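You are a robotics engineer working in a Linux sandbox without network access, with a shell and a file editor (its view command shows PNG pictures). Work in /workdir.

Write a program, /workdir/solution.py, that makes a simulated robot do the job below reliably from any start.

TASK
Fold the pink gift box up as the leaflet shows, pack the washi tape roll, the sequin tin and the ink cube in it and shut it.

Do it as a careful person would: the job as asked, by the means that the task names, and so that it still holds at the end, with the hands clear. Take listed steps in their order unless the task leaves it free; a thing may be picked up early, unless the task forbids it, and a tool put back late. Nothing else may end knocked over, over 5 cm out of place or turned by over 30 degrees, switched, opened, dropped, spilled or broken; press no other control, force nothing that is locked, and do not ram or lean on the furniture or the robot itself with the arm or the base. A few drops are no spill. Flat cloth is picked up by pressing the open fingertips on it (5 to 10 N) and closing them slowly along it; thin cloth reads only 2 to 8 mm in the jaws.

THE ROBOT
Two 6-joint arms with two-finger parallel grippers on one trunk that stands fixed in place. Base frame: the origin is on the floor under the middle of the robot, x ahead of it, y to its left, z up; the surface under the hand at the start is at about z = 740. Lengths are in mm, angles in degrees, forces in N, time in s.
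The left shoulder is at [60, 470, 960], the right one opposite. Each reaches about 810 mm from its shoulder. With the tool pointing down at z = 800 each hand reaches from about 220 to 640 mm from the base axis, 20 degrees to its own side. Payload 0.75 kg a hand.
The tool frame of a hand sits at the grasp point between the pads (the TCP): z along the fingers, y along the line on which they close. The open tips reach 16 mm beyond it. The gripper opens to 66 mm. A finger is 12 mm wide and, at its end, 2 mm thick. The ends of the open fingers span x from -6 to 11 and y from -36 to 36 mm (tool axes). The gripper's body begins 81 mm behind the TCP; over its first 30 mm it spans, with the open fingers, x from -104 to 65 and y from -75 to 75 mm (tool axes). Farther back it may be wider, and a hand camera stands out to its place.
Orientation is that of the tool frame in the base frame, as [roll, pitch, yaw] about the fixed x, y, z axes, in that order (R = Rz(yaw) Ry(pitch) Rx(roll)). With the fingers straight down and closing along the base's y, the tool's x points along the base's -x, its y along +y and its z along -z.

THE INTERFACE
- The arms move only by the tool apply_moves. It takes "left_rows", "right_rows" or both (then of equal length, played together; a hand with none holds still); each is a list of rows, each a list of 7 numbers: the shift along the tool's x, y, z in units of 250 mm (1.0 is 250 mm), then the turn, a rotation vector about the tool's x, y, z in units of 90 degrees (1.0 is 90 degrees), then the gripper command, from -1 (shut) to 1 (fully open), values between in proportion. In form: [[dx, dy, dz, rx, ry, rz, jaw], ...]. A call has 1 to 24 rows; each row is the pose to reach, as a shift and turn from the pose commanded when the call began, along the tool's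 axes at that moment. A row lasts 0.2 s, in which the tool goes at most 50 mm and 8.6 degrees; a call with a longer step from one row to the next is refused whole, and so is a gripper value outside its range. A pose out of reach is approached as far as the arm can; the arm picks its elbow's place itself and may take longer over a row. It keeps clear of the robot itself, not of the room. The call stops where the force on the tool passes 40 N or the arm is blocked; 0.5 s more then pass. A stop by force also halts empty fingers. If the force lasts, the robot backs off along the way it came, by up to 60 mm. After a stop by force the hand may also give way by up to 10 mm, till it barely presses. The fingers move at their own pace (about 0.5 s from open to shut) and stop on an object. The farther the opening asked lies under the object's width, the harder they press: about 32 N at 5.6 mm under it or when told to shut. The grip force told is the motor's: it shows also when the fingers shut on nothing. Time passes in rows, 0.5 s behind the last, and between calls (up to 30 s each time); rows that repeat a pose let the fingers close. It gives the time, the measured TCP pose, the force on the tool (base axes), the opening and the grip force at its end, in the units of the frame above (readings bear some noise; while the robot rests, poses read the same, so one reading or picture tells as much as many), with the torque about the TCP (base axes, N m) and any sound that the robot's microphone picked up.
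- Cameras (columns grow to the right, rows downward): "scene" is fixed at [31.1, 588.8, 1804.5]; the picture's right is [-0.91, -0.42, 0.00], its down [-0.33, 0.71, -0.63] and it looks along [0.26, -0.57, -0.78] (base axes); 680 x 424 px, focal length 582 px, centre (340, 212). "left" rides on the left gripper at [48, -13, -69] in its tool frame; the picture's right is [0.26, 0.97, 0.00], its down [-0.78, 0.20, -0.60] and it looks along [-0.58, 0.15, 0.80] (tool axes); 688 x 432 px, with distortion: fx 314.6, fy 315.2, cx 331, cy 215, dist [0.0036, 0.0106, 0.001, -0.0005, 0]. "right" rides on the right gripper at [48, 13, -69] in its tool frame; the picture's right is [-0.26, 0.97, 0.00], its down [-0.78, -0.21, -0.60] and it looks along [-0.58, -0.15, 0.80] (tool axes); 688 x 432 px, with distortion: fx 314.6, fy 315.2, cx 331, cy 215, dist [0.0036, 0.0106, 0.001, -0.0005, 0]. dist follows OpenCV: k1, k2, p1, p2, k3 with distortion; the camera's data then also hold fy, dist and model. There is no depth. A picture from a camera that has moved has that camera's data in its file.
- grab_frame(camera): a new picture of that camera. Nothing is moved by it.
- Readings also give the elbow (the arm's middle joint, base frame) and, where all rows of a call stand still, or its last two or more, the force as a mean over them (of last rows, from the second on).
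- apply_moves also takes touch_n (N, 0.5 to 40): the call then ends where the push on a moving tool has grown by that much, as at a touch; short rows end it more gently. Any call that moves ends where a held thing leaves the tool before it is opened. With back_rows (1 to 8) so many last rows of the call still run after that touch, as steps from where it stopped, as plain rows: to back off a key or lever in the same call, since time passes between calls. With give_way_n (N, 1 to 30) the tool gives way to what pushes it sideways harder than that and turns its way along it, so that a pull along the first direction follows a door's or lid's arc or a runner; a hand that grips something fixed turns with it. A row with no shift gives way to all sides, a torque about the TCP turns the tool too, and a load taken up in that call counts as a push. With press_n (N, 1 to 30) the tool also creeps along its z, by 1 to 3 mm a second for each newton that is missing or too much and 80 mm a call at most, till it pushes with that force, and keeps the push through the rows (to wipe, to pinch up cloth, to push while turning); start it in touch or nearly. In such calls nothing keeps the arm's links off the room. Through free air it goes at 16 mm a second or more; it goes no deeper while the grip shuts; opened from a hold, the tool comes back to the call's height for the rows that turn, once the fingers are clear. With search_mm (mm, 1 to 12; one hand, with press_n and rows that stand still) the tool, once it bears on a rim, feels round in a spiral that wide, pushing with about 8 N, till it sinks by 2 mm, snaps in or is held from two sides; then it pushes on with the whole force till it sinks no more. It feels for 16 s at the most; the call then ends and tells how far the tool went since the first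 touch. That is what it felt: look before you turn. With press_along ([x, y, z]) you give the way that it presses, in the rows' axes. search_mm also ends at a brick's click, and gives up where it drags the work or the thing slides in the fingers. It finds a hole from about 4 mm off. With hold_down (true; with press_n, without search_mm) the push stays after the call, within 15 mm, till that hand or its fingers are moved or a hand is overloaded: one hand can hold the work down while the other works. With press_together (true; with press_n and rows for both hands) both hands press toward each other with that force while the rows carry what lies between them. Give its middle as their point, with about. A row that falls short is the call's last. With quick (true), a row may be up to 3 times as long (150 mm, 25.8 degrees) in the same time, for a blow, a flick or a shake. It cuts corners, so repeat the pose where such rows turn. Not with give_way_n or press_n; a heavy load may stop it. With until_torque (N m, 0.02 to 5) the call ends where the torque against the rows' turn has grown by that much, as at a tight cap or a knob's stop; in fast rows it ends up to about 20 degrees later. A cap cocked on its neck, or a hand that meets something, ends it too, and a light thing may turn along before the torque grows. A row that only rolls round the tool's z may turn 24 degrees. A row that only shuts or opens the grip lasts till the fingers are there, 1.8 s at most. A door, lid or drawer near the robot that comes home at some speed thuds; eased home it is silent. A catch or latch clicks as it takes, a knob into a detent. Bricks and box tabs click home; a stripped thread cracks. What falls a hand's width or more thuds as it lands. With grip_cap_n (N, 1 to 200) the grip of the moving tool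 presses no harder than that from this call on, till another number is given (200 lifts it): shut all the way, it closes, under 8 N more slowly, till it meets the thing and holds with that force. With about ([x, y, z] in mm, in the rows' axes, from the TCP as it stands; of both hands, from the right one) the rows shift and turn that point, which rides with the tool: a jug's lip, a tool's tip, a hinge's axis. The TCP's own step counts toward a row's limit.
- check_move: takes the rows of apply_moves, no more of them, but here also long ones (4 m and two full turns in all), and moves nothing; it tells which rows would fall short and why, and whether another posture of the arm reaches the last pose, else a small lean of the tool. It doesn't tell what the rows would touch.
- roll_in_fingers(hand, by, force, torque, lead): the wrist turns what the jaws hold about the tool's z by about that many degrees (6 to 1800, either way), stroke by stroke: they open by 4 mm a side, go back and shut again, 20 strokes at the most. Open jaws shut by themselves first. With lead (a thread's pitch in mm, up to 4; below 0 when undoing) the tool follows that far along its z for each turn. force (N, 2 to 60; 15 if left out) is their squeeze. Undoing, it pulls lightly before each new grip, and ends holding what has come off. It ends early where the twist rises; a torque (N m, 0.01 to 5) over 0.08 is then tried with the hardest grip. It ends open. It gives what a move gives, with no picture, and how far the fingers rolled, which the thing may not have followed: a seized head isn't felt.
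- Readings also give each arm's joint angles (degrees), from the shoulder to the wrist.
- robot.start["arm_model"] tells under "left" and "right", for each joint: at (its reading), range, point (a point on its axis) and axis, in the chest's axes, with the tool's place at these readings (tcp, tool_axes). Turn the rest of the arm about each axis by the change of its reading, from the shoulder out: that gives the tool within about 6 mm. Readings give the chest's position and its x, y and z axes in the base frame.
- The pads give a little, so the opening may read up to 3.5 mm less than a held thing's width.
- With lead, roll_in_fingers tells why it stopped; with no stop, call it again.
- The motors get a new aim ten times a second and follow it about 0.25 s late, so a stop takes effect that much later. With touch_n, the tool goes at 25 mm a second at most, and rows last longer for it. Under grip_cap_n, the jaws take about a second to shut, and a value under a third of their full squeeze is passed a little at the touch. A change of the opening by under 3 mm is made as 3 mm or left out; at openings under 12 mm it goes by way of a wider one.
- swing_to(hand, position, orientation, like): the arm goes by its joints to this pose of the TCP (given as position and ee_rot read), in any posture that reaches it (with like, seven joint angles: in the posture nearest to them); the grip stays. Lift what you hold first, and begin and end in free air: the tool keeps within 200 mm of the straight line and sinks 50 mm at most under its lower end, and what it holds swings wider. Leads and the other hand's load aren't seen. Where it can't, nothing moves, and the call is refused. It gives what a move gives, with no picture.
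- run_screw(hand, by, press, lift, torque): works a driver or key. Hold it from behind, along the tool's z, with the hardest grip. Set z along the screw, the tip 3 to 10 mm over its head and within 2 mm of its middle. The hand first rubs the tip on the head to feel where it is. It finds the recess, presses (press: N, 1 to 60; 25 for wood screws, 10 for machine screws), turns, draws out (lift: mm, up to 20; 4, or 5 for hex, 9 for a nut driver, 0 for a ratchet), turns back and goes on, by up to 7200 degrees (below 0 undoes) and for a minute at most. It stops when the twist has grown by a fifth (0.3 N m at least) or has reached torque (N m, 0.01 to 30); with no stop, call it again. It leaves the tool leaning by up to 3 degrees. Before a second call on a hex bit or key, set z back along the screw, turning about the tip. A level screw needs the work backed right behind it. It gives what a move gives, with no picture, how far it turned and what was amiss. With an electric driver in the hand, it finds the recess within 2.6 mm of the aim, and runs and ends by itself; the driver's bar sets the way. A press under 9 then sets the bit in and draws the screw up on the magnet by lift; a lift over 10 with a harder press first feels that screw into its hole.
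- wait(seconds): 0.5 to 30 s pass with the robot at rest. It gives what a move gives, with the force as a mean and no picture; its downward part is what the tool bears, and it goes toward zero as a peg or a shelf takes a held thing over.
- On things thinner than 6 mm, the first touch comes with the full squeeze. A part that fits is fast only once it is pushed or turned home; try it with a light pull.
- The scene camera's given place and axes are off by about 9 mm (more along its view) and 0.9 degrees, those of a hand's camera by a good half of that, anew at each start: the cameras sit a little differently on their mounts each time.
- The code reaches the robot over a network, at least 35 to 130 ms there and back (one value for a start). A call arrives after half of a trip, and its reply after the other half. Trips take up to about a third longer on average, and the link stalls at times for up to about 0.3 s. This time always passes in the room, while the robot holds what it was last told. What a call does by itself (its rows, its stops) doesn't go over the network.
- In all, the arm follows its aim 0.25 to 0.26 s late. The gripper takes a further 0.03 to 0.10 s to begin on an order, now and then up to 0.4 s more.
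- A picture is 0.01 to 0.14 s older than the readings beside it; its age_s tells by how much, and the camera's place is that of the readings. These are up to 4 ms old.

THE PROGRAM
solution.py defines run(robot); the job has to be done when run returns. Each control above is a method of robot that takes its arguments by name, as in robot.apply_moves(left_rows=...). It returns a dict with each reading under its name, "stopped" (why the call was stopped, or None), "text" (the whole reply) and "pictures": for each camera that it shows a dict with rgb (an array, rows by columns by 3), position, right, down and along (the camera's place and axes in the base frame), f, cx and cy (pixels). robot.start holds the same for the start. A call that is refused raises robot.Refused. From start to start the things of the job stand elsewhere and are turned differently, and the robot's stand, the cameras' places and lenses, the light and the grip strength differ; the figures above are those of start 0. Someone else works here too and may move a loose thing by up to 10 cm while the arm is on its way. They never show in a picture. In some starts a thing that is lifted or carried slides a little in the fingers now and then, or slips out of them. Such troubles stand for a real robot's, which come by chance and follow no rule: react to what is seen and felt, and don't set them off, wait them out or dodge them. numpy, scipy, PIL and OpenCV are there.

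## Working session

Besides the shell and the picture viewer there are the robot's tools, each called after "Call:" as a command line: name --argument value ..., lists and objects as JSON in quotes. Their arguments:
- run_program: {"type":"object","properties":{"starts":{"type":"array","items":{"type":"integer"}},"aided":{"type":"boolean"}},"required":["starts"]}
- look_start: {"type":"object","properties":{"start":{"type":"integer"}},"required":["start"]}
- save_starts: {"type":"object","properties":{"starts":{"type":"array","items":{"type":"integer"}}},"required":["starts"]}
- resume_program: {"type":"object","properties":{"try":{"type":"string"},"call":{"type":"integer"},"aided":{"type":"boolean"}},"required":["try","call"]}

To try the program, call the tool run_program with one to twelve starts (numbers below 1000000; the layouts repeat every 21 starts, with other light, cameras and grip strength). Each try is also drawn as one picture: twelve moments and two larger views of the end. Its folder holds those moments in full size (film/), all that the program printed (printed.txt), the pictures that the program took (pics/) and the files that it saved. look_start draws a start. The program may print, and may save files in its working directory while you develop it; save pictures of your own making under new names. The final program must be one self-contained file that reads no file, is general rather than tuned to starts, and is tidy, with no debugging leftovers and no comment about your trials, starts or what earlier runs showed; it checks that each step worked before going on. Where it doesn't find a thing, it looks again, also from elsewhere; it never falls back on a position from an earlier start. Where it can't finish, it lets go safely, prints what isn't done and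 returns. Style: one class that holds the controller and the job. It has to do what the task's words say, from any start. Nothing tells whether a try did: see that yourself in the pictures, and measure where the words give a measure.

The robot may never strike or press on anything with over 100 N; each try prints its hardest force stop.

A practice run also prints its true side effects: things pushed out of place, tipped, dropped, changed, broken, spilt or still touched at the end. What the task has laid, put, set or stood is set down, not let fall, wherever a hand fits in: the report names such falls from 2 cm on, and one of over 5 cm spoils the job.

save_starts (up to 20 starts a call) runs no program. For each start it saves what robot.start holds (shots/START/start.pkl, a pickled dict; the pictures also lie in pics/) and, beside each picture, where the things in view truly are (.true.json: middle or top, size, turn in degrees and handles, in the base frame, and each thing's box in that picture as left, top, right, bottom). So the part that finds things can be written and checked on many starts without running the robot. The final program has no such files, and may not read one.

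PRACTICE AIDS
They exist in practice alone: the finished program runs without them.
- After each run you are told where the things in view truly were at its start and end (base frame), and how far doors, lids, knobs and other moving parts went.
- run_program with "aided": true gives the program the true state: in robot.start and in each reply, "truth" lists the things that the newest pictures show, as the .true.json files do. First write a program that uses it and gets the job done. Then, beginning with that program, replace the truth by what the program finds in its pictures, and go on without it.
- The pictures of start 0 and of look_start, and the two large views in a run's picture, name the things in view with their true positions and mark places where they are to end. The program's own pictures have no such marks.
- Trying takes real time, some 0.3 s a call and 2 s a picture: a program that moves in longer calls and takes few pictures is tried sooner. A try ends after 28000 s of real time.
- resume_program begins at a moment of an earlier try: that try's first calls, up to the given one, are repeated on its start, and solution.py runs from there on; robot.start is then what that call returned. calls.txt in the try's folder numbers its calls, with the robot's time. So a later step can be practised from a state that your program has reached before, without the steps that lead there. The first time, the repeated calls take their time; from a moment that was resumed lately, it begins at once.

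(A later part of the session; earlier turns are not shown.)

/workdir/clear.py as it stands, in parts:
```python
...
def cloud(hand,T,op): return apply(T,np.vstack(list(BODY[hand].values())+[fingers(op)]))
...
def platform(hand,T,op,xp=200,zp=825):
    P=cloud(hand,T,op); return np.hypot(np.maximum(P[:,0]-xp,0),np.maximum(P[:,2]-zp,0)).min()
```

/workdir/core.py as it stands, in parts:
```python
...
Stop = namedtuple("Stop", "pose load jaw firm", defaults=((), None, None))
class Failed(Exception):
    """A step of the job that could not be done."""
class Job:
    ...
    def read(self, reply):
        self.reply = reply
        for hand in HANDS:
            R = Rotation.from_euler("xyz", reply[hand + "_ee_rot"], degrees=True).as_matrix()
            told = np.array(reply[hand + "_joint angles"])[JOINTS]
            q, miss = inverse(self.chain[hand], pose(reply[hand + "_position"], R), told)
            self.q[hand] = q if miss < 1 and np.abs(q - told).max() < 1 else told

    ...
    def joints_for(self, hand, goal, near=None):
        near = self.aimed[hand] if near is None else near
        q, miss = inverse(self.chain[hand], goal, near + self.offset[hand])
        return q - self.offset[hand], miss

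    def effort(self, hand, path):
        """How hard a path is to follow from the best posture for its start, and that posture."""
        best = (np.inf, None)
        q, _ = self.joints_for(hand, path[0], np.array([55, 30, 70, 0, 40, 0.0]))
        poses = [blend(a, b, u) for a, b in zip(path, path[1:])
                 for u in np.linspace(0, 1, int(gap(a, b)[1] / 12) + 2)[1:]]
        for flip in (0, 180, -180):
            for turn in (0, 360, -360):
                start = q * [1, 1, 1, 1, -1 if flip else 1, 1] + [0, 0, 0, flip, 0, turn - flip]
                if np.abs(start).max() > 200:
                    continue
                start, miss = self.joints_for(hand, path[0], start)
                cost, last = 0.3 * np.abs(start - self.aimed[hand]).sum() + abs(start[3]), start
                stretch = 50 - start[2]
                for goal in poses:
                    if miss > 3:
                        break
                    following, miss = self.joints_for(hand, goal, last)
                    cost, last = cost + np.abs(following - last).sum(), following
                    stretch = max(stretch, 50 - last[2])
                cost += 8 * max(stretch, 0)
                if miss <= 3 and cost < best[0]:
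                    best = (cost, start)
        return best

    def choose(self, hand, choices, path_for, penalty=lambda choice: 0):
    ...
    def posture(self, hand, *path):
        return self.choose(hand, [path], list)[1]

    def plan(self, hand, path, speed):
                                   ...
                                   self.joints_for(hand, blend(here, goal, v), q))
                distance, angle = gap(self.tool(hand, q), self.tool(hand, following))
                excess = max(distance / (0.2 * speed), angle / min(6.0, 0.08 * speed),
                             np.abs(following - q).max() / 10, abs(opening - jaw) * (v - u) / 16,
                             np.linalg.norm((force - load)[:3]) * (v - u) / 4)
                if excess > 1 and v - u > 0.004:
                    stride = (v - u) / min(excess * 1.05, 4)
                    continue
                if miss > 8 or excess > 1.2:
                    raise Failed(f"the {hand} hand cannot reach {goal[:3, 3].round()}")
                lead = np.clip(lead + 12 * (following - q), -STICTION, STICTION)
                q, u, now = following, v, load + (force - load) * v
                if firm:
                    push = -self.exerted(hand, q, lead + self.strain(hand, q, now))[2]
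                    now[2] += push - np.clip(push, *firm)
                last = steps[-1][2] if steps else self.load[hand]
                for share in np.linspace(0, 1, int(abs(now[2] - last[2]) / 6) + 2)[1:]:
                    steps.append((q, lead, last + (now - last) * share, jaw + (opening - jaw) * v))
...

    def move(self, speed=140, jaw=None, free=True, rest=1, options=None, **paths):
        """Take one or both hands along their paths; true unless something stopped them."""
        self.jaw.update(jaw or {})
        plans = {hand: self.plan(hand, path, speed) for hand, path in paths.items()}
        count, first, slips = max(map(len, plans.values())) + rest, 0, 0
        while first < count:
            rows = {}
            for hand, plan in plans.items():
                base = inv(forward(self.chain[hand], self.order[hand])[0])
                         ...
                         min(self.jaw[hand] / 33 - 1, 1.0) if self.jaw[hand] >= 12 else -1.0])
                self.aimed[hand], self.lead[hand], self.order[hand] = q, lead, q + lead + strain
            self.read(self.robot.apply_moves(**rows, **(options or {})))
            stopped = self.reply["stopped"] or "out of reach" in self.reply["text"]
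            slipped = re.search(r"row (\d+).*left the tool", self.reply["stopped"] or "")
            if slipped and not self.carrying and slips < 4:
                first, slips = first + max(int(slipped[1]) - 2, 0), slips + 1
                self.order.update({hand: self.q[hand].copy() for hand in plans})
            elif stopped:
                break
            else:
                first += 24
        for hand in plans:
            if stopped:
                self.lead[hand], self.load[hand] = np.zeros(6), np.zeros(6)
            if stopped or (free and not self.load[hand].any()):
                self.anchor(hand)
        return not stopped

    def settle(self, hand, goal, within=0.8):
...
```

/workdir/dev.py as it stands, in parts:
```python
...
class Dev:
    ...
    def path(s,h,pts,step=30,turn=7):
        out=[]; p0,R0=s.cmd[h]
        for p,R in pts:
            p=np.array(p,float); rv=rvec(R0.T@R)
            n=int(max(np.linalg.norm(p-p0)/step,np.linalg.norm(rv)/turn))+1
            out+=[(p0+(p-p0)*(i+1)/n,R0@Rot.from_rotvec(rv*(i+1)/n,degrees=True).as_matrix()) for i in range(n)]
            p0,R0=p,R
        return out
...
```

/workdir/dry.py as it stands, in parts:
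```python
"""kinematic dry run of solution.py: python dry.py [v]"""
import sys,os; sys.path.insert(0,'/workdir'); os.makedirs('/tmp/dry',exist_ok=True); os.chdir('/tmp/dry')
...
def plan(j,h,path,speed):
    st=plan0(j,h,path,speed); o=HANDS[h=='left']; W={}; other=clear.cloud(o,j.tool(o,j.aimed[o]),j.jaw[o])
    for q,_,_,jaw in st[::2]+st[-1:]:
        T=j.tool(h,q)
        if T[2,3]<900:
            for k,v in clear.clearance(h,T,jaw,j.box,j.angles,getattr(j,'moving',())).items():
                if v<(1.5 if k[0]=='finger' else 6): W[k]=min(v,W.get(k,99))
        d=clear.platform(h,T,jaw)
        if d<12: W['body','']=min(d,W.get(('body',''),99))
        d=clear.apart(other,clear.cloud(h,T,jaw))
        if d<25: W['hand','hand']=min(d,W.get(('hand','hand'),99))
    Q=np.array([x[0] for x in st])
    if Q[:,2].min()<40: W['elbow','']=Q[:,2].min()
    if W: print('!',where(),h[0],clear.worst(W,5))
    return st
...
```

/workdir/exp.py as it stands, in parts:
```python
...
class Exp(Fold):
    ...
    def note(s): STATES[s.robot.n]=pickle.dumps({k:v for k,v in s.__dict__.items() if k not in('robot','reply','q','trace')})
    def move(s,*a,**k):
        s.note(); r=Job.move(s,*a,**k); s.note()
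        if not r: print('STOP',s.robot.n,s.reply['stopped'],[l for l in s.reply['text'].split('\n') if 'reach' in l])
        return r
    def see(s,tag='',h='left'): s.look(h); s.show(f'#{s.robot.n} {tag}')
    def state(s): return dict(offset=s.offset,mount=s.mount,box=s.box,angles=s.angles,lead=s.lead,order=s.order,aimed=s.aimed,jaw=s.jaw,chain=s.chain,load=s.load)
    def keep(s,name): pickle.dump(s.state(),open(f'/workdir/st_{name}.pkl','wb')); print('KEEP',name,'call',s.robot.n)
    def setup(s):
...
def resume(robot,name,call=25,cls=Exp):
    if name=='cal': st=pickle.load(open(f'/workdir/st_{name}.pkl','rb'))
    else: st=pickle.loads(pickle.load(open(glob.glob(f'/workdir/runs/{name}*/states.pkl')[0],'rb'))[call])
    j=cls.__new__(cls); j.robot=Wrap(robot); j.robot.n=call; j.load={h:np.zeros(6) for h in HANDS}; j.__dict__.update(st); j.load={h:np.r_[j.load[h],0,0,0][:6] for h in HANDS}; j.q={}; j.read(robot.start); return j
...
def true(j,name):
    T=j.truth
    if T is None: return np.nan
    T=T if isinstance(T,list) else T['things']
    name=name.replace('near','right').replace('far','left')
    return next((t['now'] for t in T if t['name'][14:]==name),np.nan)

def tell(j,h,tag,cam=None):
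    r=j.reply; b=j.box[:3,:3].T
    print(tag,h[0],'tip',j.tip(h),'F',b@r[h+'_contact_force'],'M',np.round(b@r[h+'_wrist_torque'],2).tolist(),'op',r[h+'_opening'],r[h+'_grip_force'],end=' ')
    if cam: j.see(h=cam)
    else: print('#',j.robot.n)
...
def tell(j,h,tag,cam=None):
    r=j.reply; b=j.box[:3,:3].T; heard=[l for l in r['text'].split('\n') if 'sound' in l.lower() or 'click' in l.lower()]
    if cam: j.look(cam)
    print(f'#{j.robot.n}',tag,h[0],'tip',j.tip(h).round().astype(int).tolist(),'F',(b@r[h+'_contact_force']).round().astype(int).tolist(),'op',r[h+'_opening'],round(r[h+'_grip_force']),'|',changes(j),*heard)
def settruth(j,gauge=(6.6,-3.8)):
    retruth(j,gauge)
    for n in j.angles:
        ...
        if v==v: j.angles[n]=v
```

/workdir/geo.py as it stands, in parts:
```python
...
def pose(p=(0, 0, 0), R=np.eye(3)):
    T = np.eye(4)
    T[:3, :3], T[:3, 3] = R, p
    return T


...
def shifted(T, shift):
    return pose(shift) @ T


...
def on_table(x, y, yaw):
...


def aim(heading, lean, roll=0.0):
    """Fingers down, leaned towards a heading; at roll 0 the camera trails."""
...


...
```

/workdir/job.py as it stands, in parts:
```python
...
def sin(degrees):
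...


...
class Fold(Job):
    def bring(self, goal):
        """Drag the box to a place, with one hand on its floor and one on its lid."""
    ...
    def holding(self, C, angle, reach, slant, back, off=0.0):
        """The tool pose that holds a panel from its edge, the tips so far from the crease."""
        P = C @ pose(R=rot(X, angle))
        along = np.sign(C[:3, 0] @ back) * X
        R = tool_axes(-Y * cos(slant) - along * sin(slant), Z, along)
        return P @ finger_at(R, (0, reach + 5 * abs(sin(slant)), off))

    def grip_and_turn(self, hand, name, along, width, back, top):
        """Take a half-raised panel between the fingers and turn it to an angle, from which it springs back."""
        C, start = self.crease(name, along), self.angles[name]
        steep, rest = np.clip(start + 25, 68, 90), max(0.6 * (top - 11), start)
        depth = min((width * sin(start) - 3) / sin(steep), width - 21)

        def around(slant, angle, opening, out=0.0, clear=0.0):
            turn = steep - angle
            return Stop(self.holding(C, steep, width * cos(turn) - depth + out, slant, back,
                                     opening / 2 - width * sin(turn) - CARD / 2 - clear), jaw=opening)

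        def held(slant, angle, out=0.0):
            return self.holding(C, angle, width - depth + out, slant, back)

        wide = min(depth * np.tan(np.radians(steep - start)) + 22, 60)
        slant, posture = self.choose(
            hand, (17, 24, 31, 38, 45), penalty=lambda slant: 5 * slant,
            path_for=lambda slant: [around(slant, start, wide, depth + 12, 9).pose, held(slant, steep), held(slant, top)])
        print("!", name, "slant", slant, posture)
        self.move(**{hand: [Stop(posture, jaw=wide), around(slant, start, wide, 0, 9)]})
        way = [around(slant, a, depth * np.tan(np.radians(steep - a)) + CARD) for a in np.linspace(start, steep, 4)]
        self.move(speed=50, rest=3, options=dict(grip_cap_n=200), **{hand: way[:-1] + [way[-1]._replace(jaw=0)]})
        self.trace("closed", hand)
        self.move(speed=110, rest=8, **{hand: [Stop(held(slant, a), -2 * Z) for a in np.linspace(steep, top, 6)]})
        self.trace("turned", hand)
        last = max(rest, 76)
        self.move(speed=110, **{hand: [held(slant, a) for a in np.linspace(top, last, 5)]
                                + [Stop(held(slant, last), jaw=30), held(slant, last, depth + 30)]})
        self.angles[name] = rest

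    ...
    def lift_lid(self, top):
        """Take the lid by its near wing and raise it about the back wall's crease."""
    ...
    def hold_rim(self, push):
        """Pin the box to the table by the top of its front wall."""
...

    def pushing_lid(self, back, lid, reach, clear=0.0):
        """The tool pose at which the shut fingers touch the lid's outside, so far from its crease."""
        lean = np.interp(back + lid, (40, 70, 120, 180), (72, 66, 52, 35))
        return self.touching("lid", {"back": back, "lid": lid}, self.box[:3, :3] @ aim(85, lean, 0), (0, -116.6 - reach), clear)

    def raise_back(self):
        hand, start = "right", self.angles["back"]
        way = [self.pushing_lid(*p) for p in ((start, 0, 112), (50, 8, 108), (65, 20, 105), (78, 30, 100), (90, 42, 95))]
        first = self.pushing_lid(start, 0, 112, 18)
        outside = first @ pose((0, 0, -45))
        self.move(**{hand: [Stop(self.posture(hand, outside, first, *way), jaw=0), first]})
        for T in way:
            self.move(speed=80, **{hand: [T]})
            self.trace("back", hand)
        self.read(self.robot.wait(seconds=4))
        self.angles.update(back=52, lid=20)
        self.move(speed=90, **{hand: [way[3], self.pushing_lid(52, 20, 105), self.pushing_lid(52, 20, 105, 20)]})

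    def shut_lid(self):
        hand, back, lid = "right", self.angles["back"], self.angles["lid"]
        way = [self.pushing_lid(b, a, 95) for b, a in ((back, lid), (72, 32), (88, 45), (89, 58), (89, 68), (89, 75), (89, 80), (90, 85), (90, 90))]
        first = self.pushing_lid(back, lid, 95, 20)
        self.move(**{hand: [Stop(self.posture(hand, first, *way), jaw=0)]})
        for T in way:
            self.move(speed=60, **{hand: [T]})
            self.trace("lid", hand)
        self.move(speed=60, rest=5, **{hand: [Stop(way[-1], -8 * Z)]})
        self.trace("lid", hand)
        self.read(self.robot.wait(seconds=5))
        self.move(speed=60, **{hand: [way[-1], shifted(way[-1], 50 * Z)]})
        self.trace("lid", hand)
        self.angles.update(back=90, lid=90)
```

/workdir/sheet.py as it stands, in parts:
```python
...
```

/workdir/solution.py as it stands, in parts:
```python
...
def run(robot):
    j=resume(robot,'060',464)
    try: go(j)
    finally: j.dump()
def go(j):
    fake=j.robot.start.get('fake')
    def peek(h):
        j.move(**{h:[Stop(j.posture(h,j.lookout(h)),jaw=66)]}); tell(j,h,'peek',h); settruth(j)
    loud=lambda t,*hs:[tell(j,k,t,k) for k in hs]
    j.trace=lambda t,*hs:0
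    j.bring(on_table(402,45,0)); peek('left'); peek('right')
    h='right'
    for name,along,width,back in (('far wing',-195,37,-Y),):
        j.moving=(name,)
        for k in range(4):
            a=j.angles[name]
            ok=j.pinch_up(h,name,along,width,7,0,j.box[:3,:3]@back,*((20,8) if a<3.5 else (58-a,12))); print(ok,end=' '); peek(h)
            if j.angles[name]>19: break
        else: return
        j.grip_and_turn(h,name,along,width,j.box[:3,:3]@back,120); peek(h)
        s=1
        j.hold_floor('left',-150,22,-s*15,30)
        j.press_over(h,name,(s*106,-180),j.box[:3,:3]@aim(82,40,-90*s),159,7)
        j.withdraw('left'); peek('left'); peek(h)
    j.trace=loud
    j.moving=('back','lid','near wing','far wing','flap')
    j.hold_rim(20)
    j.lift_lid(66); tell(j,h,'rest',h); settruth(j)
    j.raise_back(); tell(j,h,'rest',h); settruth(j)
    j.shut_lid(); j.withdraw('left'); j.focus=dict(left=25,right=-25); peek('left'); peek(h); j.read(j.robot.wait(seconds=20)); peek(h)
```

View /workdir/runs/061_start3/film.png

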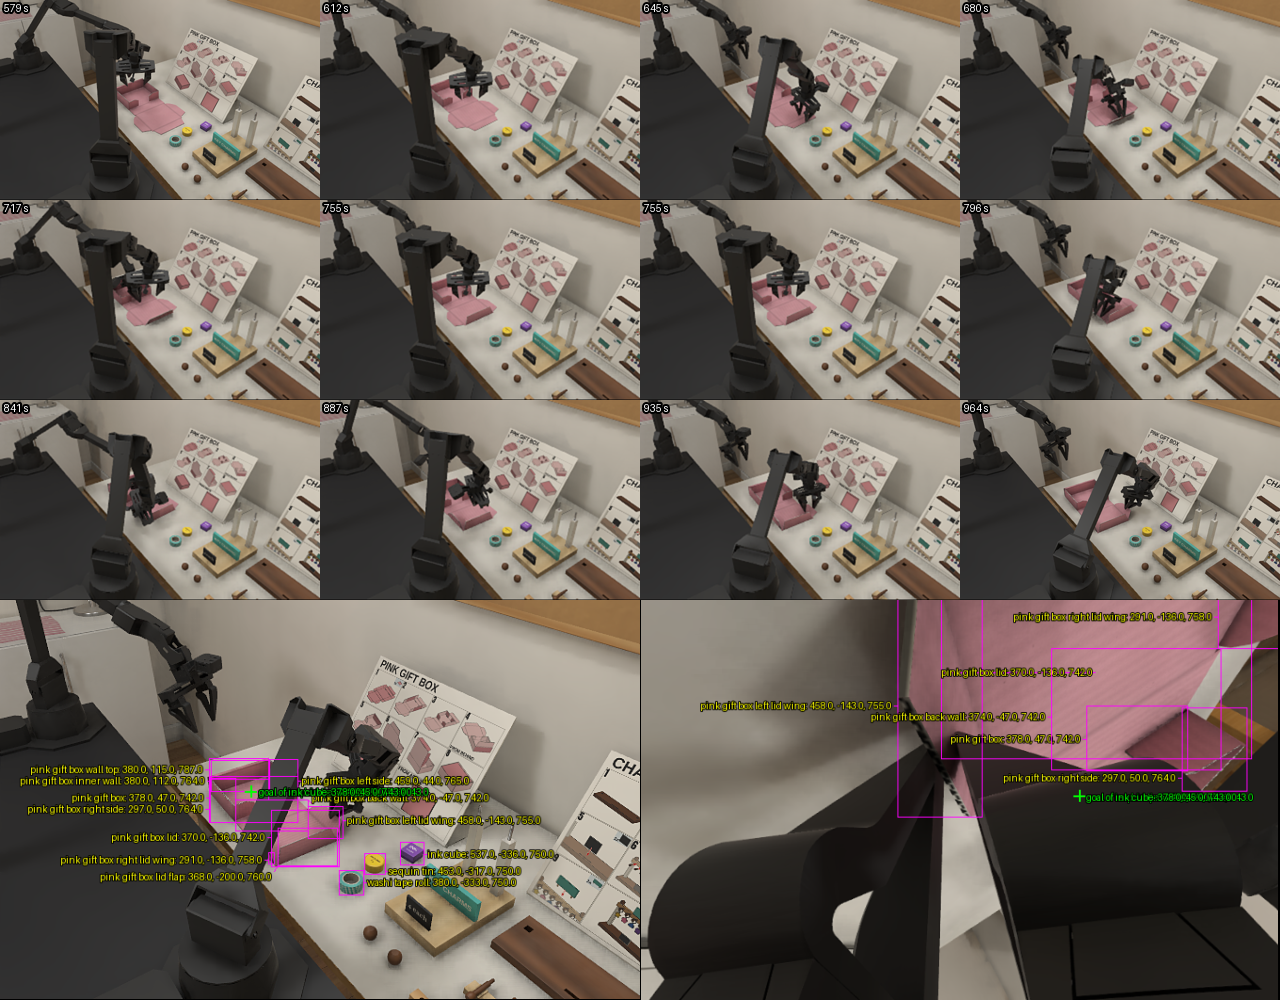

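```bash
cd /workdir && python - <<'E'
s=open('core.py').read()
s=s.replace("""                stretch = 50 - start[2]
""","""                stretch, straight = 50 - start[2], abs(start[4])
""").replace("""                    cost, last = cost + np.abs(following - last).sum(), following
                    stretch = max(stretch, 50 - last[2])
                cost += 8 * max(stretch, 0)
""","""                    straight = min(straight, following[4] * np.sign(last[4]))
                    cost, last = cost + np.abs(following - last).sum(), following
                    stretch = max(stretch, 50 - last[2])
                cost += 8 * max(stretch, 0) + 15 * np.clip(15 - straight, 0, 15)
""").replace("""                if miss > 8 or excess > 1.2:
""","""                if miss > 8 or max(distance / 40, angle / 7.5) > 1:
""")
open('core.py','w').write(s)
s=open('job.py').read()
s=s.replace("hand, (17, 24, 31, 38, 45), penalty=lambda slant: 5 * slant,","hand, range(-16, 41, 8), penalty=lambda slant: 3 * abs(slant - 8),")
s=s.replace("(0, reach + 5 * abs(sin(slant)), off))","(0, reach + 5 * abs(sin(slant)), off))")
open('job.py','w').write(s)
s=open('solution.py').read()
s=s.replace("resume(robot,'060',464)","resume(robot,'061',500)").replace("    j.bring(on_table(402,45,0)); peek('left'); peek('right')\n","").replace("        for k in range(4):\n","        for k in range(0):\n").replace("        else: return\n","")
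open('solution.py','w').write(s)
E
python dry.py
```

```text
! far wing slant 8 [ 28.3  62.1  42.8  20.6  90.1 -57.3]
dry ok 152
```

Call:
resume_program --try "061_start3" --call 500 --aided true

```text
start 3: the program ran to its end; ended at 1149 s after 91 calls; force stops 0; side effects: none; picture: runs/062_start3/film.png
truly, at the start (base frame, mm): pink gift box middle [416.0, 35.0, 741.0], turned 179.0 degrees; washi tape roll middle [380.0, -333.0, 750.0], turned -89.0 degrees; pink gift box inside top [416.0, 33.0, 743.0], turned 179.0 degrees; sequin tin middle [453.0, -317.0, 750.0], turned -84.0 degrees; ink cube middle [537.0, -336.0, 750.0], turned -82.0 degrees; pink gift box right side middle [312.0, 37.0, 741.0], turned to 0.0 degrees (shut 90.0, open 0.0); price board middle [409.0, -487.0, 777.0], turned -90.0 degrees; ball nut middle [329.0, -455.0, 752.0], turned -90.0 degrees; pink gift box right front ear middle [314.0, 134.0, 741.0], turned to -0.0 degrees (shut 90.0, open 0.0); pink gift box lid flap middle [411.0, -233.0, 741.0], turned to 0.0 degrees (shut 90.0, open 0.0); pink gift box front wall middle [418.0, 129.0, 741.0], turned to -0.0 degrees (shut 90.0, open 0.0); pink gift box right back ear middle [310.0, -57.0, 741.0], turned to 0.0 degrees (shut 90.0, open 0.0); header sign middle [489.0, -487.0, 779.0], turned -90.0 degrees; pink gift box wall top middle [419.0, 155.0, 741.0], turned to -0.0 degrees (shut 90.0, open 0.0); pink gift box back wall middle [414.0, -59.0, 741.0], turned to -0.0 degrees (shut 90.0, open 0.0); stand post middle [574.0, -452.0, 835.0], turned -90.0 degrees
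truly, at the end (base frame, mm): pink gift box middle [398.0, 47.0, 741.0], turned 176.0 degrees; washi tape roll middle [380.0, -333.0, 750.0], turned -89.0 degrees; pink gift box inside top [398.0, 45.0, 743.0], turned 176.0 degrees; sequin tin middle [453.0, -317.0, 750.0], turned -84.0 degrees; ink cube middle [537.0, -336.0, 750.0], turned -82.0 degrees; pink gift box right lid wing middle [310.0, -127.0, 784.0], turned to 88.1 degrees (shut 90.0, open 0.0); pink gift box wall top middle [403.0, 115.0, 786.0], turned to 93.6 degrees (shut 90.0, open 0.0); pink gift box right back ear middle [339.0, -16.0, 763.0], turned to 94.1 degrees (shut 90.0, open 0.0); pink gift box lid middle [387.0, -133.0, 767.0], turned to -0.4 degrees (shut 90.0, open 0.0); pink gift box lid flap middle [384.0, -192.0, 799.0], turned to 93.4 degrees (shut 90.0, open 0.0); pink gift box front wall middle [403.0, 119.0, 764.0], turned to 89.4 degrees (shut 90.0, open 0.0); pink gift box inner wall middle [402.0, 112.0, 764.0], turned to 85.5 degrees (shut 90.0, open 0.0); pink gift box back wall middle [393.0, -46.0, 747.0], turned to 13.4 degrees (shut 90.0, open 0.0); pink gift box right side middle [318.0, 52.0, 764.0], turned to 91.4 degrees (shut 90.0, open 0.0); pink gift box left back ear middle [450.0, -23.0, 764.0], turned to 92.6 degrees (shut 90.0, open 0.0); pink gift box left lid wing middle [470.0, -137.0, 783.0], turned to 69.8 degrees (shut 90.0, open 0.0)
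truly, parts that move: pink gift box right side turns from 90 (shut) to 0 (open) degrees: 0 at the start, 0 to 91.5 on the way, 91.4 at the end; pink gift box right front ear turns from 90 (shut) to 0 (open) degrees: -0 at the start, -0 to 89.6 on the way, 89.6 at the end; pink gift box lid flap turns from 90 (shut) to 0 (open) degrees: 0 at the start, 0 to 98.3 on the way, 93.4 at the end; pink gift box front wall turns from 90 (shut) to 0 (open) degrees: -0 at the start, -0 to 89.8 on the way, 89.4 at the end; pink gift box right back ear turns from 90 (shut) to 0 (open) degrees: 0 at the start, 0 to 94.2 on the way, 94.1 at the end; pink gift box wall top turns from 90 (shut) to 0 (open) degrees: -0 at the start, -0 to 93.7 on the way, 93.6 at the end; pink gift box back wall turns from 90 (shut) to 0 (open) degrees: -0 at the start, -0.6 to 59.4 on the way, 13.4 at the end; pink gift box inner wall turns from 90 (shut) to 0 (open) degrees: 85.4 at the start, 85.4 to 85.6 on the way, 85.5 at the end
! far wing slant 8 [ 28.3  62.1  42.8  20.6  90.1 -57.3]
#506 peek r tip [-74, -274, 162] F [2, 3, -1] op 66.1 0 | RIM=94 FLAP=98 FW=89 IN=86 nW=84 nS=92 nBE=94 fW=65 fS=90 box(396, 45, -4, 0)
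#526 peek l tip [-72, 100, 162] F [5, -4, -1] op 66.1 0 | fW=91 fBE=93 box(396, 47, -5, 0)
#529 peek r tip [-72, -273, 160] F [5, 4, 0] op 66.1 0 | 
#539 gripped r tip [-77, -179, 18] F [5, 4, 1] op 2.2 20 | nW=89 box(396, 47, -5, 1)
#541 lifted r tip [-76, -105, 104] F [-7, -15, 3] op 2.0 20 | nW=91 LID=9 BW=59 box(396, 47, -5, 0)
#544 rest r tip [-76, -155, 146] F [1, 0, -4] op 26.0 0 | nW=88 LID=2 BW=25 box(397, 47, -5, 0)
STOP 545 None ["right hand out of reach, approached as far as the arm can: row 10 (row 10: the arm can't take that pose from this posture; short by 11.0 mm and 4.0 degrees)"]
#548 back r tip [-1, -219, 60] F [1, 2, 2] op 0.0 16 | FLAP=93 LID=-2 fW=70 BW=7 box(398, 46, -4, 1)
#550 back r tip [0, -163, 128] F [0, -1, -5] op 0.0 16 | fFE=90 BW=12
#552 back r tip [1, -105, 145] F [0, 0, -3] op 0.0 16 | 
#554 back r tip [0, -54, 139] F [-3, -4, 2] op 0.0 16 | 
#556 back r tip [1, -9, 119] F [-4, -5, 1] op 0.0 16 | 
#559 rest r tip [-2, -156, 132] F [5, 3, -5] op 0.0 16 | nFE=90 box(399, 46, -4, 1)
#562 lid r tip [1, -162, 109] F [0, -1, -4] op 0.0 16 | 
#564 lid r tip [-1, -68, 133] F [-4, -4, 1] op 0.0 16 | 
#566 lid r tip [1, -10, 117] F [-4, -5, 2] op 0.0 16 | 
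#568 lid r tip [0, 6, 100] F [-4, -6, 1] op 0.0 16 | 
#570 lid r tip [1, 14, 87] F [-5, -6, 1] op 0.0 16 | 
#572 lid r tip [0, 18, 75] F [-4, -5, 1] op 0.0 16 | 
#574 lid r tip [0, 20, 69] F [-4, -7, 2] op 0.0 16 | 
#576 lid r tip [-1, 22, 59] F [-5, -7, 1] op 0.0 15 | 
#578 lid r tip [0, 24, 52] F [-6, -7, 2] op 0.0 16 | LID=-1
#580 lid r tip [-5, 15, 40] F [4, 3, 1] op 0.0 15 | 
#583 lid r tip [-1, 23, 99] F [2, 3, -4] op 0.0 16 | 
#586 peek l tip [-72, 128, 159] F [6, -4, -2] op 65.8 0 | BW=13 box(398, 47, -4, 0)
#588 peek r tip [-74, -129, 159] F [2, 4, -2] op 66.1 0 | 
#591 peek r tip [-70, -126, 159] F [-2, -6, 0] op 66.1 0 |
```

```bash
cd /workdir
python - <<'E'
import json,numpy as np
for i in range(20):
    T={}
    for c in ['scene','left','right']:
        for t in json.load(open(f'shots/{i}/pics/000_{c}.true.json'))['things']: T[t['name'],tuple(t.get('centre',t.get('top')))]=t
    if i==0: print(list(T.values())[-1]); print(sorted({k[0] for k in T if 'gift box' not in k[0]}))
    b=[t for k,t in T.items() if k[0]=='pink gift box'][0]
    it=[(k[0][:3],int(k[1][0]),int(k[1][1])) for k in T if k[0] in('washi tape roll','sequin tin','ink cube')]
    o=sorted([(k[0][:10],*map(int,k[1])) for k in T if 'gift box' not in k[0] and k[0] not in('washi tape roll','sequin tin','ink cube')],key=lambda r:-r[2])[:3]
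    print(i,[int(v) for v in b['centre'][:2]],round(b['yaw']%360-180),sorted(it),o)
E
```

```text
{'name': 'stand post', 'centre': [574.0, -452.0, 835.0], 'size': [18.0, 18.0, 174.0], 'yaw': -90.0, 'tilt': 0, 'foot_top_z': [747.0, 922.0], 'box': [325, 174, 351, 274]}
['ink cube', 'sequin tin', 'stand post', 'washi tape roll']
0 [348, 64] -5 [('ink', 516, -337), ('seq', 431, -362), ('was', 341, -284)] [('stand post', 574, -452, 835)]
1 [397, 3] 18 [('ink', 579, -297), ('seq', 419, -334), ('was', 291, -288)] [('stand post', 574, -452, 835), ('ball nut', 329, -455, 752), ('price boar', 409, -487, 777)]
2 [444, 2] -9 [('ink', 547, -327), ('seq', 412, -341), ('was', 302, -311)] []
3 [416, 35] -1 [('ink', 537, -336), ('seq', 453, -317), ('was', 380, -333)] [('stand post', 574, -452, 835), ('ball nut', 329, -455, 752), ('price boar', 409, -487, 777)]
4 [366, 27] 14 [('ink', 545, -274), ('seq', 474, -352), ('was', 313, -355)] []
5 [474, 34] -25 [('ink', 592, -332), ('seq', 380, -301), ('was', 469, -280)] [('ball nut', 379, -505, 752)]
6 [429, 17] -7 [('ink', 536, -327), ('seq', 467, -339), ('was', 342, -314)] [('ball nut', 329, -455, 752), ('price boar', 409, -487, 777), ('header sig', 489, -487, 779)]
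7 [470, 31] -18 [('ink', 581, -301), ('seq', 507, -318), ('was', 372, -304)] [('stand post', 624, -502, 835), ('ball nut', 379, -505, 752), ('price boar', 459, -537, 777)]
8 [443, 19] 13 [('ink', 506, -331), ('seq', 443, -335), ('was', 314, -280)] [('ball nut', 329, -455, 752), ('price boar', 409, -487, 777)]
9 [429, 49] 12 [('ink', 547, -297), ('seq', 471, -330)] [('stand post', 574, -452, 835), ('header sig', 489, -487, 779), ('price boar', 409, -487, 777)]
10 [421, 36] 11 [('ink', 588, -326), ('seq', 517, -320), ('was', 388, -304)] [('ball nut', 379, -405, 752), ('price boar', 459, -437, 777)]
11 [479, 24] -3 [('ink', 561, -334), ('seq', 479, -322), ('was', 385, -322)] [('stand post', 574, -452, 835), ('header sig', 489, -487, 779), ('price boar', 409, -487, 777)]
12 [430, 27] 1 [('ink', 534, -363), ('seq', 466, -363), ('was', 292, -289)] [('stand post', 574, -452, 835), ('header sig', 489, -487, 779), ('price boar', 409, -487, 777)]
13 [448, 29] -6 [('ink', 514, -377), ('seq', 412, -323), ('was', 319, -336)] [('stand post', 574, -452, 835), ('ball nut', 329, -455, 752), ('price boar', 409, -487, 777)]
14 [447, 39] -5 [('ink', 664, -264), ('seq', 533, -312), ('was', 357, -304)] [('stand post', 624, -402, 835), ('ball nut', 379, -405, 752), ('price boar', 459, -437, 777)]
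15 [462, 56] 0 [('ink', 456, -278), ('seq', 530, -359), ('was', 394, -350)] [('ball nut', 379, -455, 752), ('price boar', 459, -487, 777), ('header sig', 539, -487, 779)]
16 [406, 41] 1 [('ink', 422, -376), ('seq', 474, -301), ('was', 349, -305)] [('price boar', 409, -487, 777)]
17 [395, 48] -14 [('ink', 501, -283), ('seq', 417, -310), ('was', 338, -304)] [('stand post', 574, -452, 835), ('ball nut', 329, -455, 752), ('price boar', 409, -487, 777)]
18 [474, 12] -11 [('ink', 543, -317), ('seq', 451, -334)] [('stand post', 574, -452, 835), ('ball nut', 329, -455, 752), ('price boar', 409, -487, 777)]
19 [443, 65] 16 [('ink', 538, -350), ('seq', 470, -347), ('was', 380, -332)] [('stand post', 574, -452, 835), ('ball nut', 329, -455, 752), ('price boar', 409, -487, 777)]
```

```bash
cd /workdir && python - <<'E'
s=open('core.py').read()
old=s[s.index("        for flip in (0, 180, -180):"):s.index("        return best\n")]
new='''        for flip in (0, 180, -180):
            for turn in (0, 360, -360):
                start = q * [1, 1, 1, 1, -1 if flip else 1, 1] + [0, 0, 0, flip, 0, turn - flip]
                if np.abs(start).max() > 200 or start[4] < 0:
                    continue
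                start, miss = self.joints_for(hand, path[0], start)
                cost, last = 0.3 * np.abs(start - self.aimed[hand]).sum() + abs(start[3]), start
                stretch, straight = 50 - start[2], start[4]
                for goal in poses:
                    if miss > 3:
                        break
                    following, miss = self.joints_for(hand, goal, last)
                    cost, last = cost + np.abs(following - last).sum(), following
                    stretch, straight = max(stretch, 50 - last[2]), min(straight, last[4])
                cost += 8 * max(stretch, 0) + 15 * max(15 - straight, 0)
                if miss <= 3 and cost < best[0]:
                    best = (cost, start)
'''
s=s.replace(old,new)
s=s.replace("        return not stopped\n","        if stopped:\n            raise Failed(self.reply[\"stopped\"] or \"a pose was out of reach\")\n")
open('core.py','w').write(s)
s=open('exp.py').read()
old=s[s.index("    def move(s"):s.index("    def see(s")]
new='''    def move(s,*a,**k):
        s.note()
        try: Job.move(s,*a,**k)
        except Failed: print('STOP',s.robot.n,s.reply['stopped'],[l for l in s.reply['text'].split('\\n') if 'reach' in l]); raise
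        finally: s.note()
'''
s=s.replace(old,new); open('exp.py','w').write(s)
s=open('job.py').read()
s=s.replace("aim(85, lean, 0)","aim(85, lean, 90)")
s=s.replace("""        outside = first @ pose((0, 0, -45))
        self.move(**{hand: [Stop(self.posture(hand, outside, first, *way), jaw=0), first]})""","""        outside = first @ pose((0, 0, -45))
        above = shifted(outside, 110 * Z)
        self.move(**{hand: [Stop(self.posture(hand, above, outside, first, *way), jaw=0), outside, first]})""")
s=s.replace("first = self.pushing_lid(start, 0, 112, 18)","first = self.pushing_lid(start, 0, 112, 14)")
open('job.py','w').write(s)
s=open('solution.py').read()
a=s.index("    for name,along"); b=s.index("    j.trace=loud")
s=s[:a]+s[b:]
s=s.replace("resume(robot,'061',500)","resume(robot,'062',544)").replace("    j.hold_rim(20)\n    j.lift_lid(66); tell(j,h,'rest',h); settruth(j)\n","    j.angles['back']=25; j.moving=()\n")
open('solution.py','w').write(s)
E
python dry.py
```

```text
! raise_back:335 r [('finger/lid', 0), ('finger/flap', 0)]
! raise_back:339 r [('rail/lid', 0), ('rail/flap', 0), ('finger/flap', 0), ('finger/lid', 0), ('d405/flap', 1)]
! shut_lid:347 r [('finger/lid', 0), ('finger/flap', 0)]
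! shut_lid:347 r [('rail/lid', 0), ('finger/lid', 0), ('finger/flap', 0), ('rail/flap', 0), ('d405/flap', 0)]
! shut_lid:347 r [('rail/flap', 0), ('rail/lid', 1), ('d405/flap', 1)]
! shut_lid:347 r [('rail/flap', 0), ('wrist/flap', 2)]
! shut_lid:347 r [('wrist/flap', 3)]
! shut_lid:347 r [('wrist/flap', 5)]
! shut_lid:347 r [('wrist/flap', 4)]
dry ok 72
```

Call:
resume_program --try "062_start3" --call 544 --aided true

```text
start 3: the program crashed; ended at 1074 s after 2 calls; force stops 1, the hardest at 40 N; side effects: gift box roll is still touched; gb washi is still touched; picture: runs/063_start3/film.png
truly, at the start (base frame, mm): pink gift box middle [416.0, 35.0, 741.0], turned 179.0 degrees; washi tape roll middle [380.0, -333.0, 750.0], turned -89.0 degrees; pink gift box inside top [416.0, 33.0, 743.0], turned 179.0 degrees; sequin tin middle [453.0, -317.0, 750.0], turned -84.0 degrees; ink cube middle [537.0, -336.0, 750.0], turned -82.0 degrees; pink gift box right side middle [312.0, 37.0, 741.0], turned to 0.0 degrees (shut 90.0, open 0.0); price board middle [409.0, -487.0, 777.0], turned -90.0 degrees; ball nut middle [329.0, -455.0, 752.0], turned -90.0 degrees; pink gift box right front ear middle [314.0, 134.0, 741.0], turned to -0.0 degrees (shut 90.0, open 0.0); pink gift box lid flap middle [411.0, -233.0, 741.0], turned to 0.0 degrees (shut 90.0, open 0.0); pink gift box front wall middle [418.0, 129.0, 741.0], turned to -0.0 degrees (shut 90.0, open 0.0); pink gift box right back ear middle [310.0, -57.0, 741.0], turned to 0.0 degrees (shut 90.0, open 0.0); header sign middle [489.0, -487.0, 779.0], turned -90.0 degrees; pink gift box wall top middle [419.0, 155.0, 741.0], turned to -0.0 degrees (shut 90.0, open 0.0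); pink gift box back wall middle [414.0, -59.0, 741.0], turned to -0.0 degrees (shut 90.0, open 0.0); stand post middle [574.0, -452.0, 835.0], turned -90.0 degrees
truly, at the end (base frame, mm): pink gift box middle [397.0, 47.0, 741.0], turned 175.0 degrees; washi tape roll middle [398.0, -300.0, 750.0], turned -91.0 degrees; pink gift box inside top [396.0, 45.0, 743.0], turned 175.0 degrees; sequin tin middle [453.0, -317.0, 750.0], turned -84.0 degrees; ink cube middle [537.0, -336.0, 750.0], turned -82.0 degrees; pink gift box wall top middle [402.0, 115.0, 786.0], turned to 93.6 degrees (shut 90.0, open 0.0); pink gift box lid flap middle [378.0, -173.0, 835.0], turned to 98.2 degrees (shut 90.0, open 0.0); pink gift box front wall middle [403.0, 118.0, 764.0], turned to 89.4 degrees (shut 90.0, open 0.0); pink gift box inner wall middle [402.0, 111.0, 764.0], turned to 85.5 degrees (shut 90.0, open 0.0); pink gift box right front ear middle [350.0, 119.0, 763.0], turned to 89.6 degrees (shut 90.0, open 0.0); pink gift box lid middle [382.0, -125.0, 791.0], turned to 1.5 degrees (shut 90.0, open 0.0); pink gift box left lid wing middle [459.0, -126.0, 807.0], turned to 91.3 degrees (shut 90.0, open 0.0); pink gift box left side middle [478.0, 40.0, 764.0], turned to 90.2 degrees (shut 90.0, open 0.0); pink gift box right side middle [316.0, 53.0, 764.0], turned to 91.5 degrees (shut 90.0, open 0.0); pink gift box left back ear middle [447.0, -25.0, 764.0], turned to 92.7 degrees (shut 90.0, open 0.0); pink gift box right back ear middle [336.0, -15.0, 763.0], turned to 94.1 degrees (shut 90.0, open 0.0)
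truly, parts that move: pink gift box right side turns from 90 (shut) to 0 (open) degrees: 0 at the start, 0 to 91.5 on the way, 91.5 at the end; pink gift box right front ear turns from 90 (shut) to 0 (open) degrees: -0 at the start, -0 to 89.6 on the way, 89.6 at the end; pink gift box lid flap turns from 90 (shut) to 0 (open) degrees: 0 at the start, 0 to 98.2 on the way, 98.2 at the end; pink gift box front wall turns from 90 (shut) to 0 (open) degrees: -0 at the start, -0 to 89.8 on the way, 89.4 at the end; pink gift box right back ear turns from 90 (shut) to 0 (open) degrees: 0 at the start, 0 to 94.1 on the way, 94.1 at the end; pink gift box wall top turns from 90 (shut) to 0 (open) degrees: -0 at the start, -0 to 93.6 on the way, 93.6 at the end; pink gift box back wall turns from 90 (shut) to 0 (open) degrees: -0 at the start, -0.6 to 59.4 on the way, 59.4 at the end; pink gift box inner wall turns from 90 (shut) to 0 (open) degrees: 85.5 at the start, 85.5 to 85.6 on the way, 85.5 at the end
STOP 546 stopped in row 5 (right hand): the force on the tool passed its limit at 40 N (the readings are from after the stop); the commanded pose is now the measured one []
Traceback (most recent call last):
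  File "solution.py", line 5, in run
    try: go(j)
         ~~^^^
  File "solution.py", line 17, in go
    j.raise_back(); tell(j,h,'rest',h); settruth(j)
    ~~~~~~~~~~~~^^
  File "/workdir/job.py", line 333, in raise_back
    self.move(**{hand: [Stop(self.posture(hand, above, outside, first, *way), jaw=0), outside, first]})
    ~~~~~~~~~^^^^^^^^^^^^^^^^^^^^^^^^^^^^^^^^^^^^^^^^^^^^^^^^^^^^^^^^^^^^^^^^^^^^^^^^^^^^^^^^^^^^^^^^^^
  File "/workdir/exp.py", line 22, in move
    try: Job.move(s,*a,**k)
         ~~~~~~~~^^^^^^^^^^
  File "/workdir/core.py", line 177, in move
    raise Failed(self.reply["stopped"] or "a pose was out of reach")
core.Failed: stopped in row 5 (right hand): the force on the tool passed its limit at 40 N (the readings are from after the stop); the commanded pose is now the measured one
```

```bash
cd /workdir
python - <<'E'
s=open('dry.py').read()
s=s.replace("        d=clear.platform(h,T,jaw)\n","        P=clear.cloud(h,T,jaw); P=P[P[:,1]<-245]\n        if len(P) and P[:,2].min()<775 and not getattr(j,'picking',0): W['items','']=min(P[:,2].min()-760,W.get(('items',''),99))\n        d=clear.platform(h,T,jaw)\n")
open('dry.py','w').write(s)
s=open('job.py').read()
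s=s.replace("(40, 70, 120, 180), (72, 66, 52, 35))","(60, 120, 180), (55, 48, 35))")
s=s.replace("((start, 0, 112), (50, 8, 108), (65, 20, 105), (78, 30, 100), (90, 42, 95))","((start, 0, 118), (50, 8, 116), (65, 20, 114), (78, 30, 112), (90, 42, 110))")
s=s.replace("first = self.pushing_lid(start, 0, 112, 14)","first = self.pushing_lid(start, 0, 118, 9)").replace("outside = first @ pose((0, 0, -45))","outside = shifted(first, self.box[:3, :3] @ (0, -35, 5))")
s=s.replace("self.pushing_lid(52, 20, 105), self.pushing_lid(52, 20, 105, 20)]","self.pushing_lid(52, 20, 112), self.pushing_lid(52, 20, 112, 30)]")
s=s.replace("first = self.pushing_lid(back, lid, 95, 20)","first = self.pushing_lid(back, lid, 105, 25)").replace("self.pushing_lid(b, a, 95) for b, a in","self.pushing_lid(b, a, 105) for b, a in")
open('job.py','w').write(s)
E
python dry.py | grep -v "/lid\|/flap"
```

```text
dry ok 73
```

Call:
resume_program --try "062_start3" --call 544 --aided true

```text
start 3: the program ran to its end; ended at 1146 s after 47 calls; force stops 0; side effects: none; picture: runs/064_start3/film.png
truly, at the start (base frame, mm): pink gift box middle [416.0, 35.0, 741.0], turned 179.0 degrees; washi tape roll middle [380.0, -333.0, 750.0], turned -89.0 degrees; pink gift box inside top [416.0, 33.0, 743.0], turned 179.0 degrees; sequin tin middle [453.0, -317.0, 750.0], turned -84.0 degrees; ink cube middle [537.0, -336.0, 750.0], turned -82.0 degrees; pink gift box right side middle [312.0, 37.0, 741.0], turned to 0.0 degrees (shut 90.0, open 0.0); price board middle [409.0, -487.0, 777.0], turned -90.0 degrees; ball nut middle [329.0, -455.0, 752.0], turned -90.0 degrees; pink gift box right front ear middle [314.0, 134.0, 741.0], turned to -0.0 degrees (shut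 90.0, open 0.0); pink gift box lid flap middle [411.0, -233.0, 741.0], turned to 0.0 degrees (shut 90.0, open 0.0); pink gift box front wall middle [418.0, 129.0, 741.0], turned to -0.0 degrees (shut 90.0, open 0.0); pink gift box right back ear middle [310.0, -57.0, 741.0], turned to 0.0 degrees (shut 90.0, open 0.0); header sign middle [489.0, -487.0, 779.0], turned -90.0 degrees; pink gift box wall top middle [419.0, 155.0, 741.0], turned to -0.0 degrees (shut 90.0, open 0.0); pink gift box back wall middle [414.0, -59.0, 741.0], turned to -0.0 degrees (shut 90.0, open 0.0); stand post middle [574.0, -452.0, 835.0], turned -90.0 degrees
truly, at the end (base frame, mm): pink gift box middle [398.0, 47.0, 741.0], turned 175.0 degrees; washi tape roll middle [380.0, -333.0, 750.0], turned -89.0 degrees; sequin tin middle [453.0, -317.0, 750.0], turned -84.0 degrees; ink cube middle [537.0, -336.0, 750.0], turned -82.0 degrees; pink gift box wall top middle [404.0, 115.0, 786.0], turned to 93.8 degrees (shut 90.0, open 0.0); pink gift box right back ear middle [337.0, -15.0, 763.0], turned to 92.4 degrees (shut 90.0, open 0.0); pink gift box lid flap middle [403.0, 104.0, 787.0], turned to 98.0 degrees (shut 90.0, open 0.0); pink gift box back wall middle [392.0, -25.0, 764.0], turned to 86.7 degrees (shut 90.0, open 0.0); pink gift box front wall middle [404.0, 119.0, 764.0], turned to 89.4 degrees (shut 90.0, open 0.0); pink gift box inner wall middle [403.0, 112.0, 764.0], turned to 85.3 degrees (shut 90.0, open 0.0); pink gift box lid middle [397.0, 39.0, 796.0], turned to 85.1 degrees (shut 90.0, open 0.0); pink gift box right lid wing middle [321.0, 51.0, 780.0], turned to 88.6 degrees (shut 90.0, open 0.0); pink gift box right side middle [317.0, 54.0, 764.0],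 turned to 91.4 degrees (shut 90.0, open 0.0); pink gift box left side middle [479.0, 40.0, 764.0], turned to 90.1 degrees (shut 90.0, open 0.0); leaflet middle [712.0, -148.0, 873.0], turned -91.0 degrees; ball nut middle [329.0, -455.0, 752.0], turned -90.0 degrees
truly, parts that move: pink gift box right side turns from 90 (shut) to 0 (open) degrees: 0 at the start, 0 to 91.5 on the way, 91.4 at the end; pink gift box right front ear turns from 90 (shut) to 0 (open) degrees: -0 at the start, -0 to -0 on the way, -0 at the end; pink gift box lid flap turns from 90 (shut) to 0 (open) degrees: 0 at the start, 0 to 98.3 on the way, 98 at the end; pink gift box front wall turns from 90 (shut) to 0 (open) degrees: -0 at the start, -0 to 90.6 on the way, 89.4 at the end; pink gift box right back ear turns from 90 (shut) to 0 (open) degrees: 0 at the start, 0 to 94.1 on the way, 92.4 at the end; pink gift box wall top turns from 90 (shut) to 0 (open) degrees: -0 at the start, -0 to 93.8 on the way, 93.8 at the end; pink gift box back wall turns from 90 (shut) to 0 (open) degrees: -0 at the start, -0 to 90.7 on the way, 86.7 at the end; pink gift box inner wall turns from 90 (shut) to 0 (open) degrees: 85.5 at the start, 85.3 to 85.5 on the way, 85.3 at the end
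#548 back r tip [-2, -225, 59] F [4, 2, -5] op 0.0 16 | RIM=94 FLAP=98 FW=89 IN=86 LID=2 fW=91 nW=88 fS=90 nS=92 BW=25 fBE=93 box(397, 47, -5, 1)
#550 back r tip [2, -168, 132] F [1, 0, -5] op 0.0 16 | LID=6 BW=47 box(397, 47, -5, 2)
#552 back r tip [1, -105, 153] F [-5, -5, 1] op 0.0 15 | LID=10 BW=69 box(397, 47, -5, 3)
#554 back r tip [1, -49, 154] F [-3, -5, 1] op 0.0 16 | BW=90
#556 back r tip [1, 0, 129] F [-4, -6, 1] op 0.0 16 | LID=39
#559 rest r tip [-4, -163, 134] F [5, 3, -4] op 0.0 15 | LID=19 BW=47 box(397, 47, -5, 2)
#562 lid r tip [2, -146, 130] F [-3, -4, 2] op 0.0 16 | 
#564 lid r tip [1, -64, 146] F [-3, -4, 1] op 0.0 16 | LID=24 BW=75 box(397, 47, -5, 3)
#566 lid r tip [1, -4, 125] F [-3, -5, 1] op 0.0 16 | LID=39 BW=91 box(398, 47, -5, 4)
#568 lid r tip [2, 15, 105] F [-5, -7, 2] op 0.0 15 | LID=56 nW=89
#570 lid r tip [1, 23, 91] F [-4, -7, 1] op 0.0 16 | LID=66 box(398, 47, -5, 3)
#572 lid r tip [0, 28, 78] F [-3, -8, 2] op 0.0 15 | LID=73
#574 lid r tip [-1, 31, 69] F [-4, -7, 2] op 0.0 15 | LID=78 nBE=94
#576 lid r tip [-1, 33, 58] F [-5, -7, 2] op 0.0 16 | LID=85
#578 lid r tip [-1, 34, 49] F [-4, -8, 2] op 0.0 16 | LID=90 nW=88
#580 lid r tip [-3, 29, 43] F [3, 5, 3] op 0.0 15 | LID=94 BW=89 box(398, 47, -5, 0)
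#583 lid r tip [-1, 32, 93] F [1, 2, -3] op 0.0 16 | LID=85 BW=87 nBE=93 box(398, 47, -5, 1)
#586 peek l tip [-72, 127, 159] F [4, -3, -1] op 66.1 0 |  box(398, 47, -5, 0)
#588 peek r tip [-74, -127, 162] F [4, 6, -2] op 65.5 0 | 
#591 peek r tip [-72, -126, 158] F [-3, -5, -1] op 65.5 0 |
```

```bash
cd /workdir
ls runs/064_start3/film; python sheet.py 2 1 $(ls runs/064_start3/pics/*.png | tail -3 | head -2) $(ls runs/064_start3/film/*.png | tail -2)
```

```text
00_1067s.png
01_1067s.png
02_1067s.png
03_1124s.png
04_1124s.png
05_1124s.png
06_1124s.png
07_1124s.png
08_1124s.png
09_1146s.png
10_1146s.png
11_1146s.png
```

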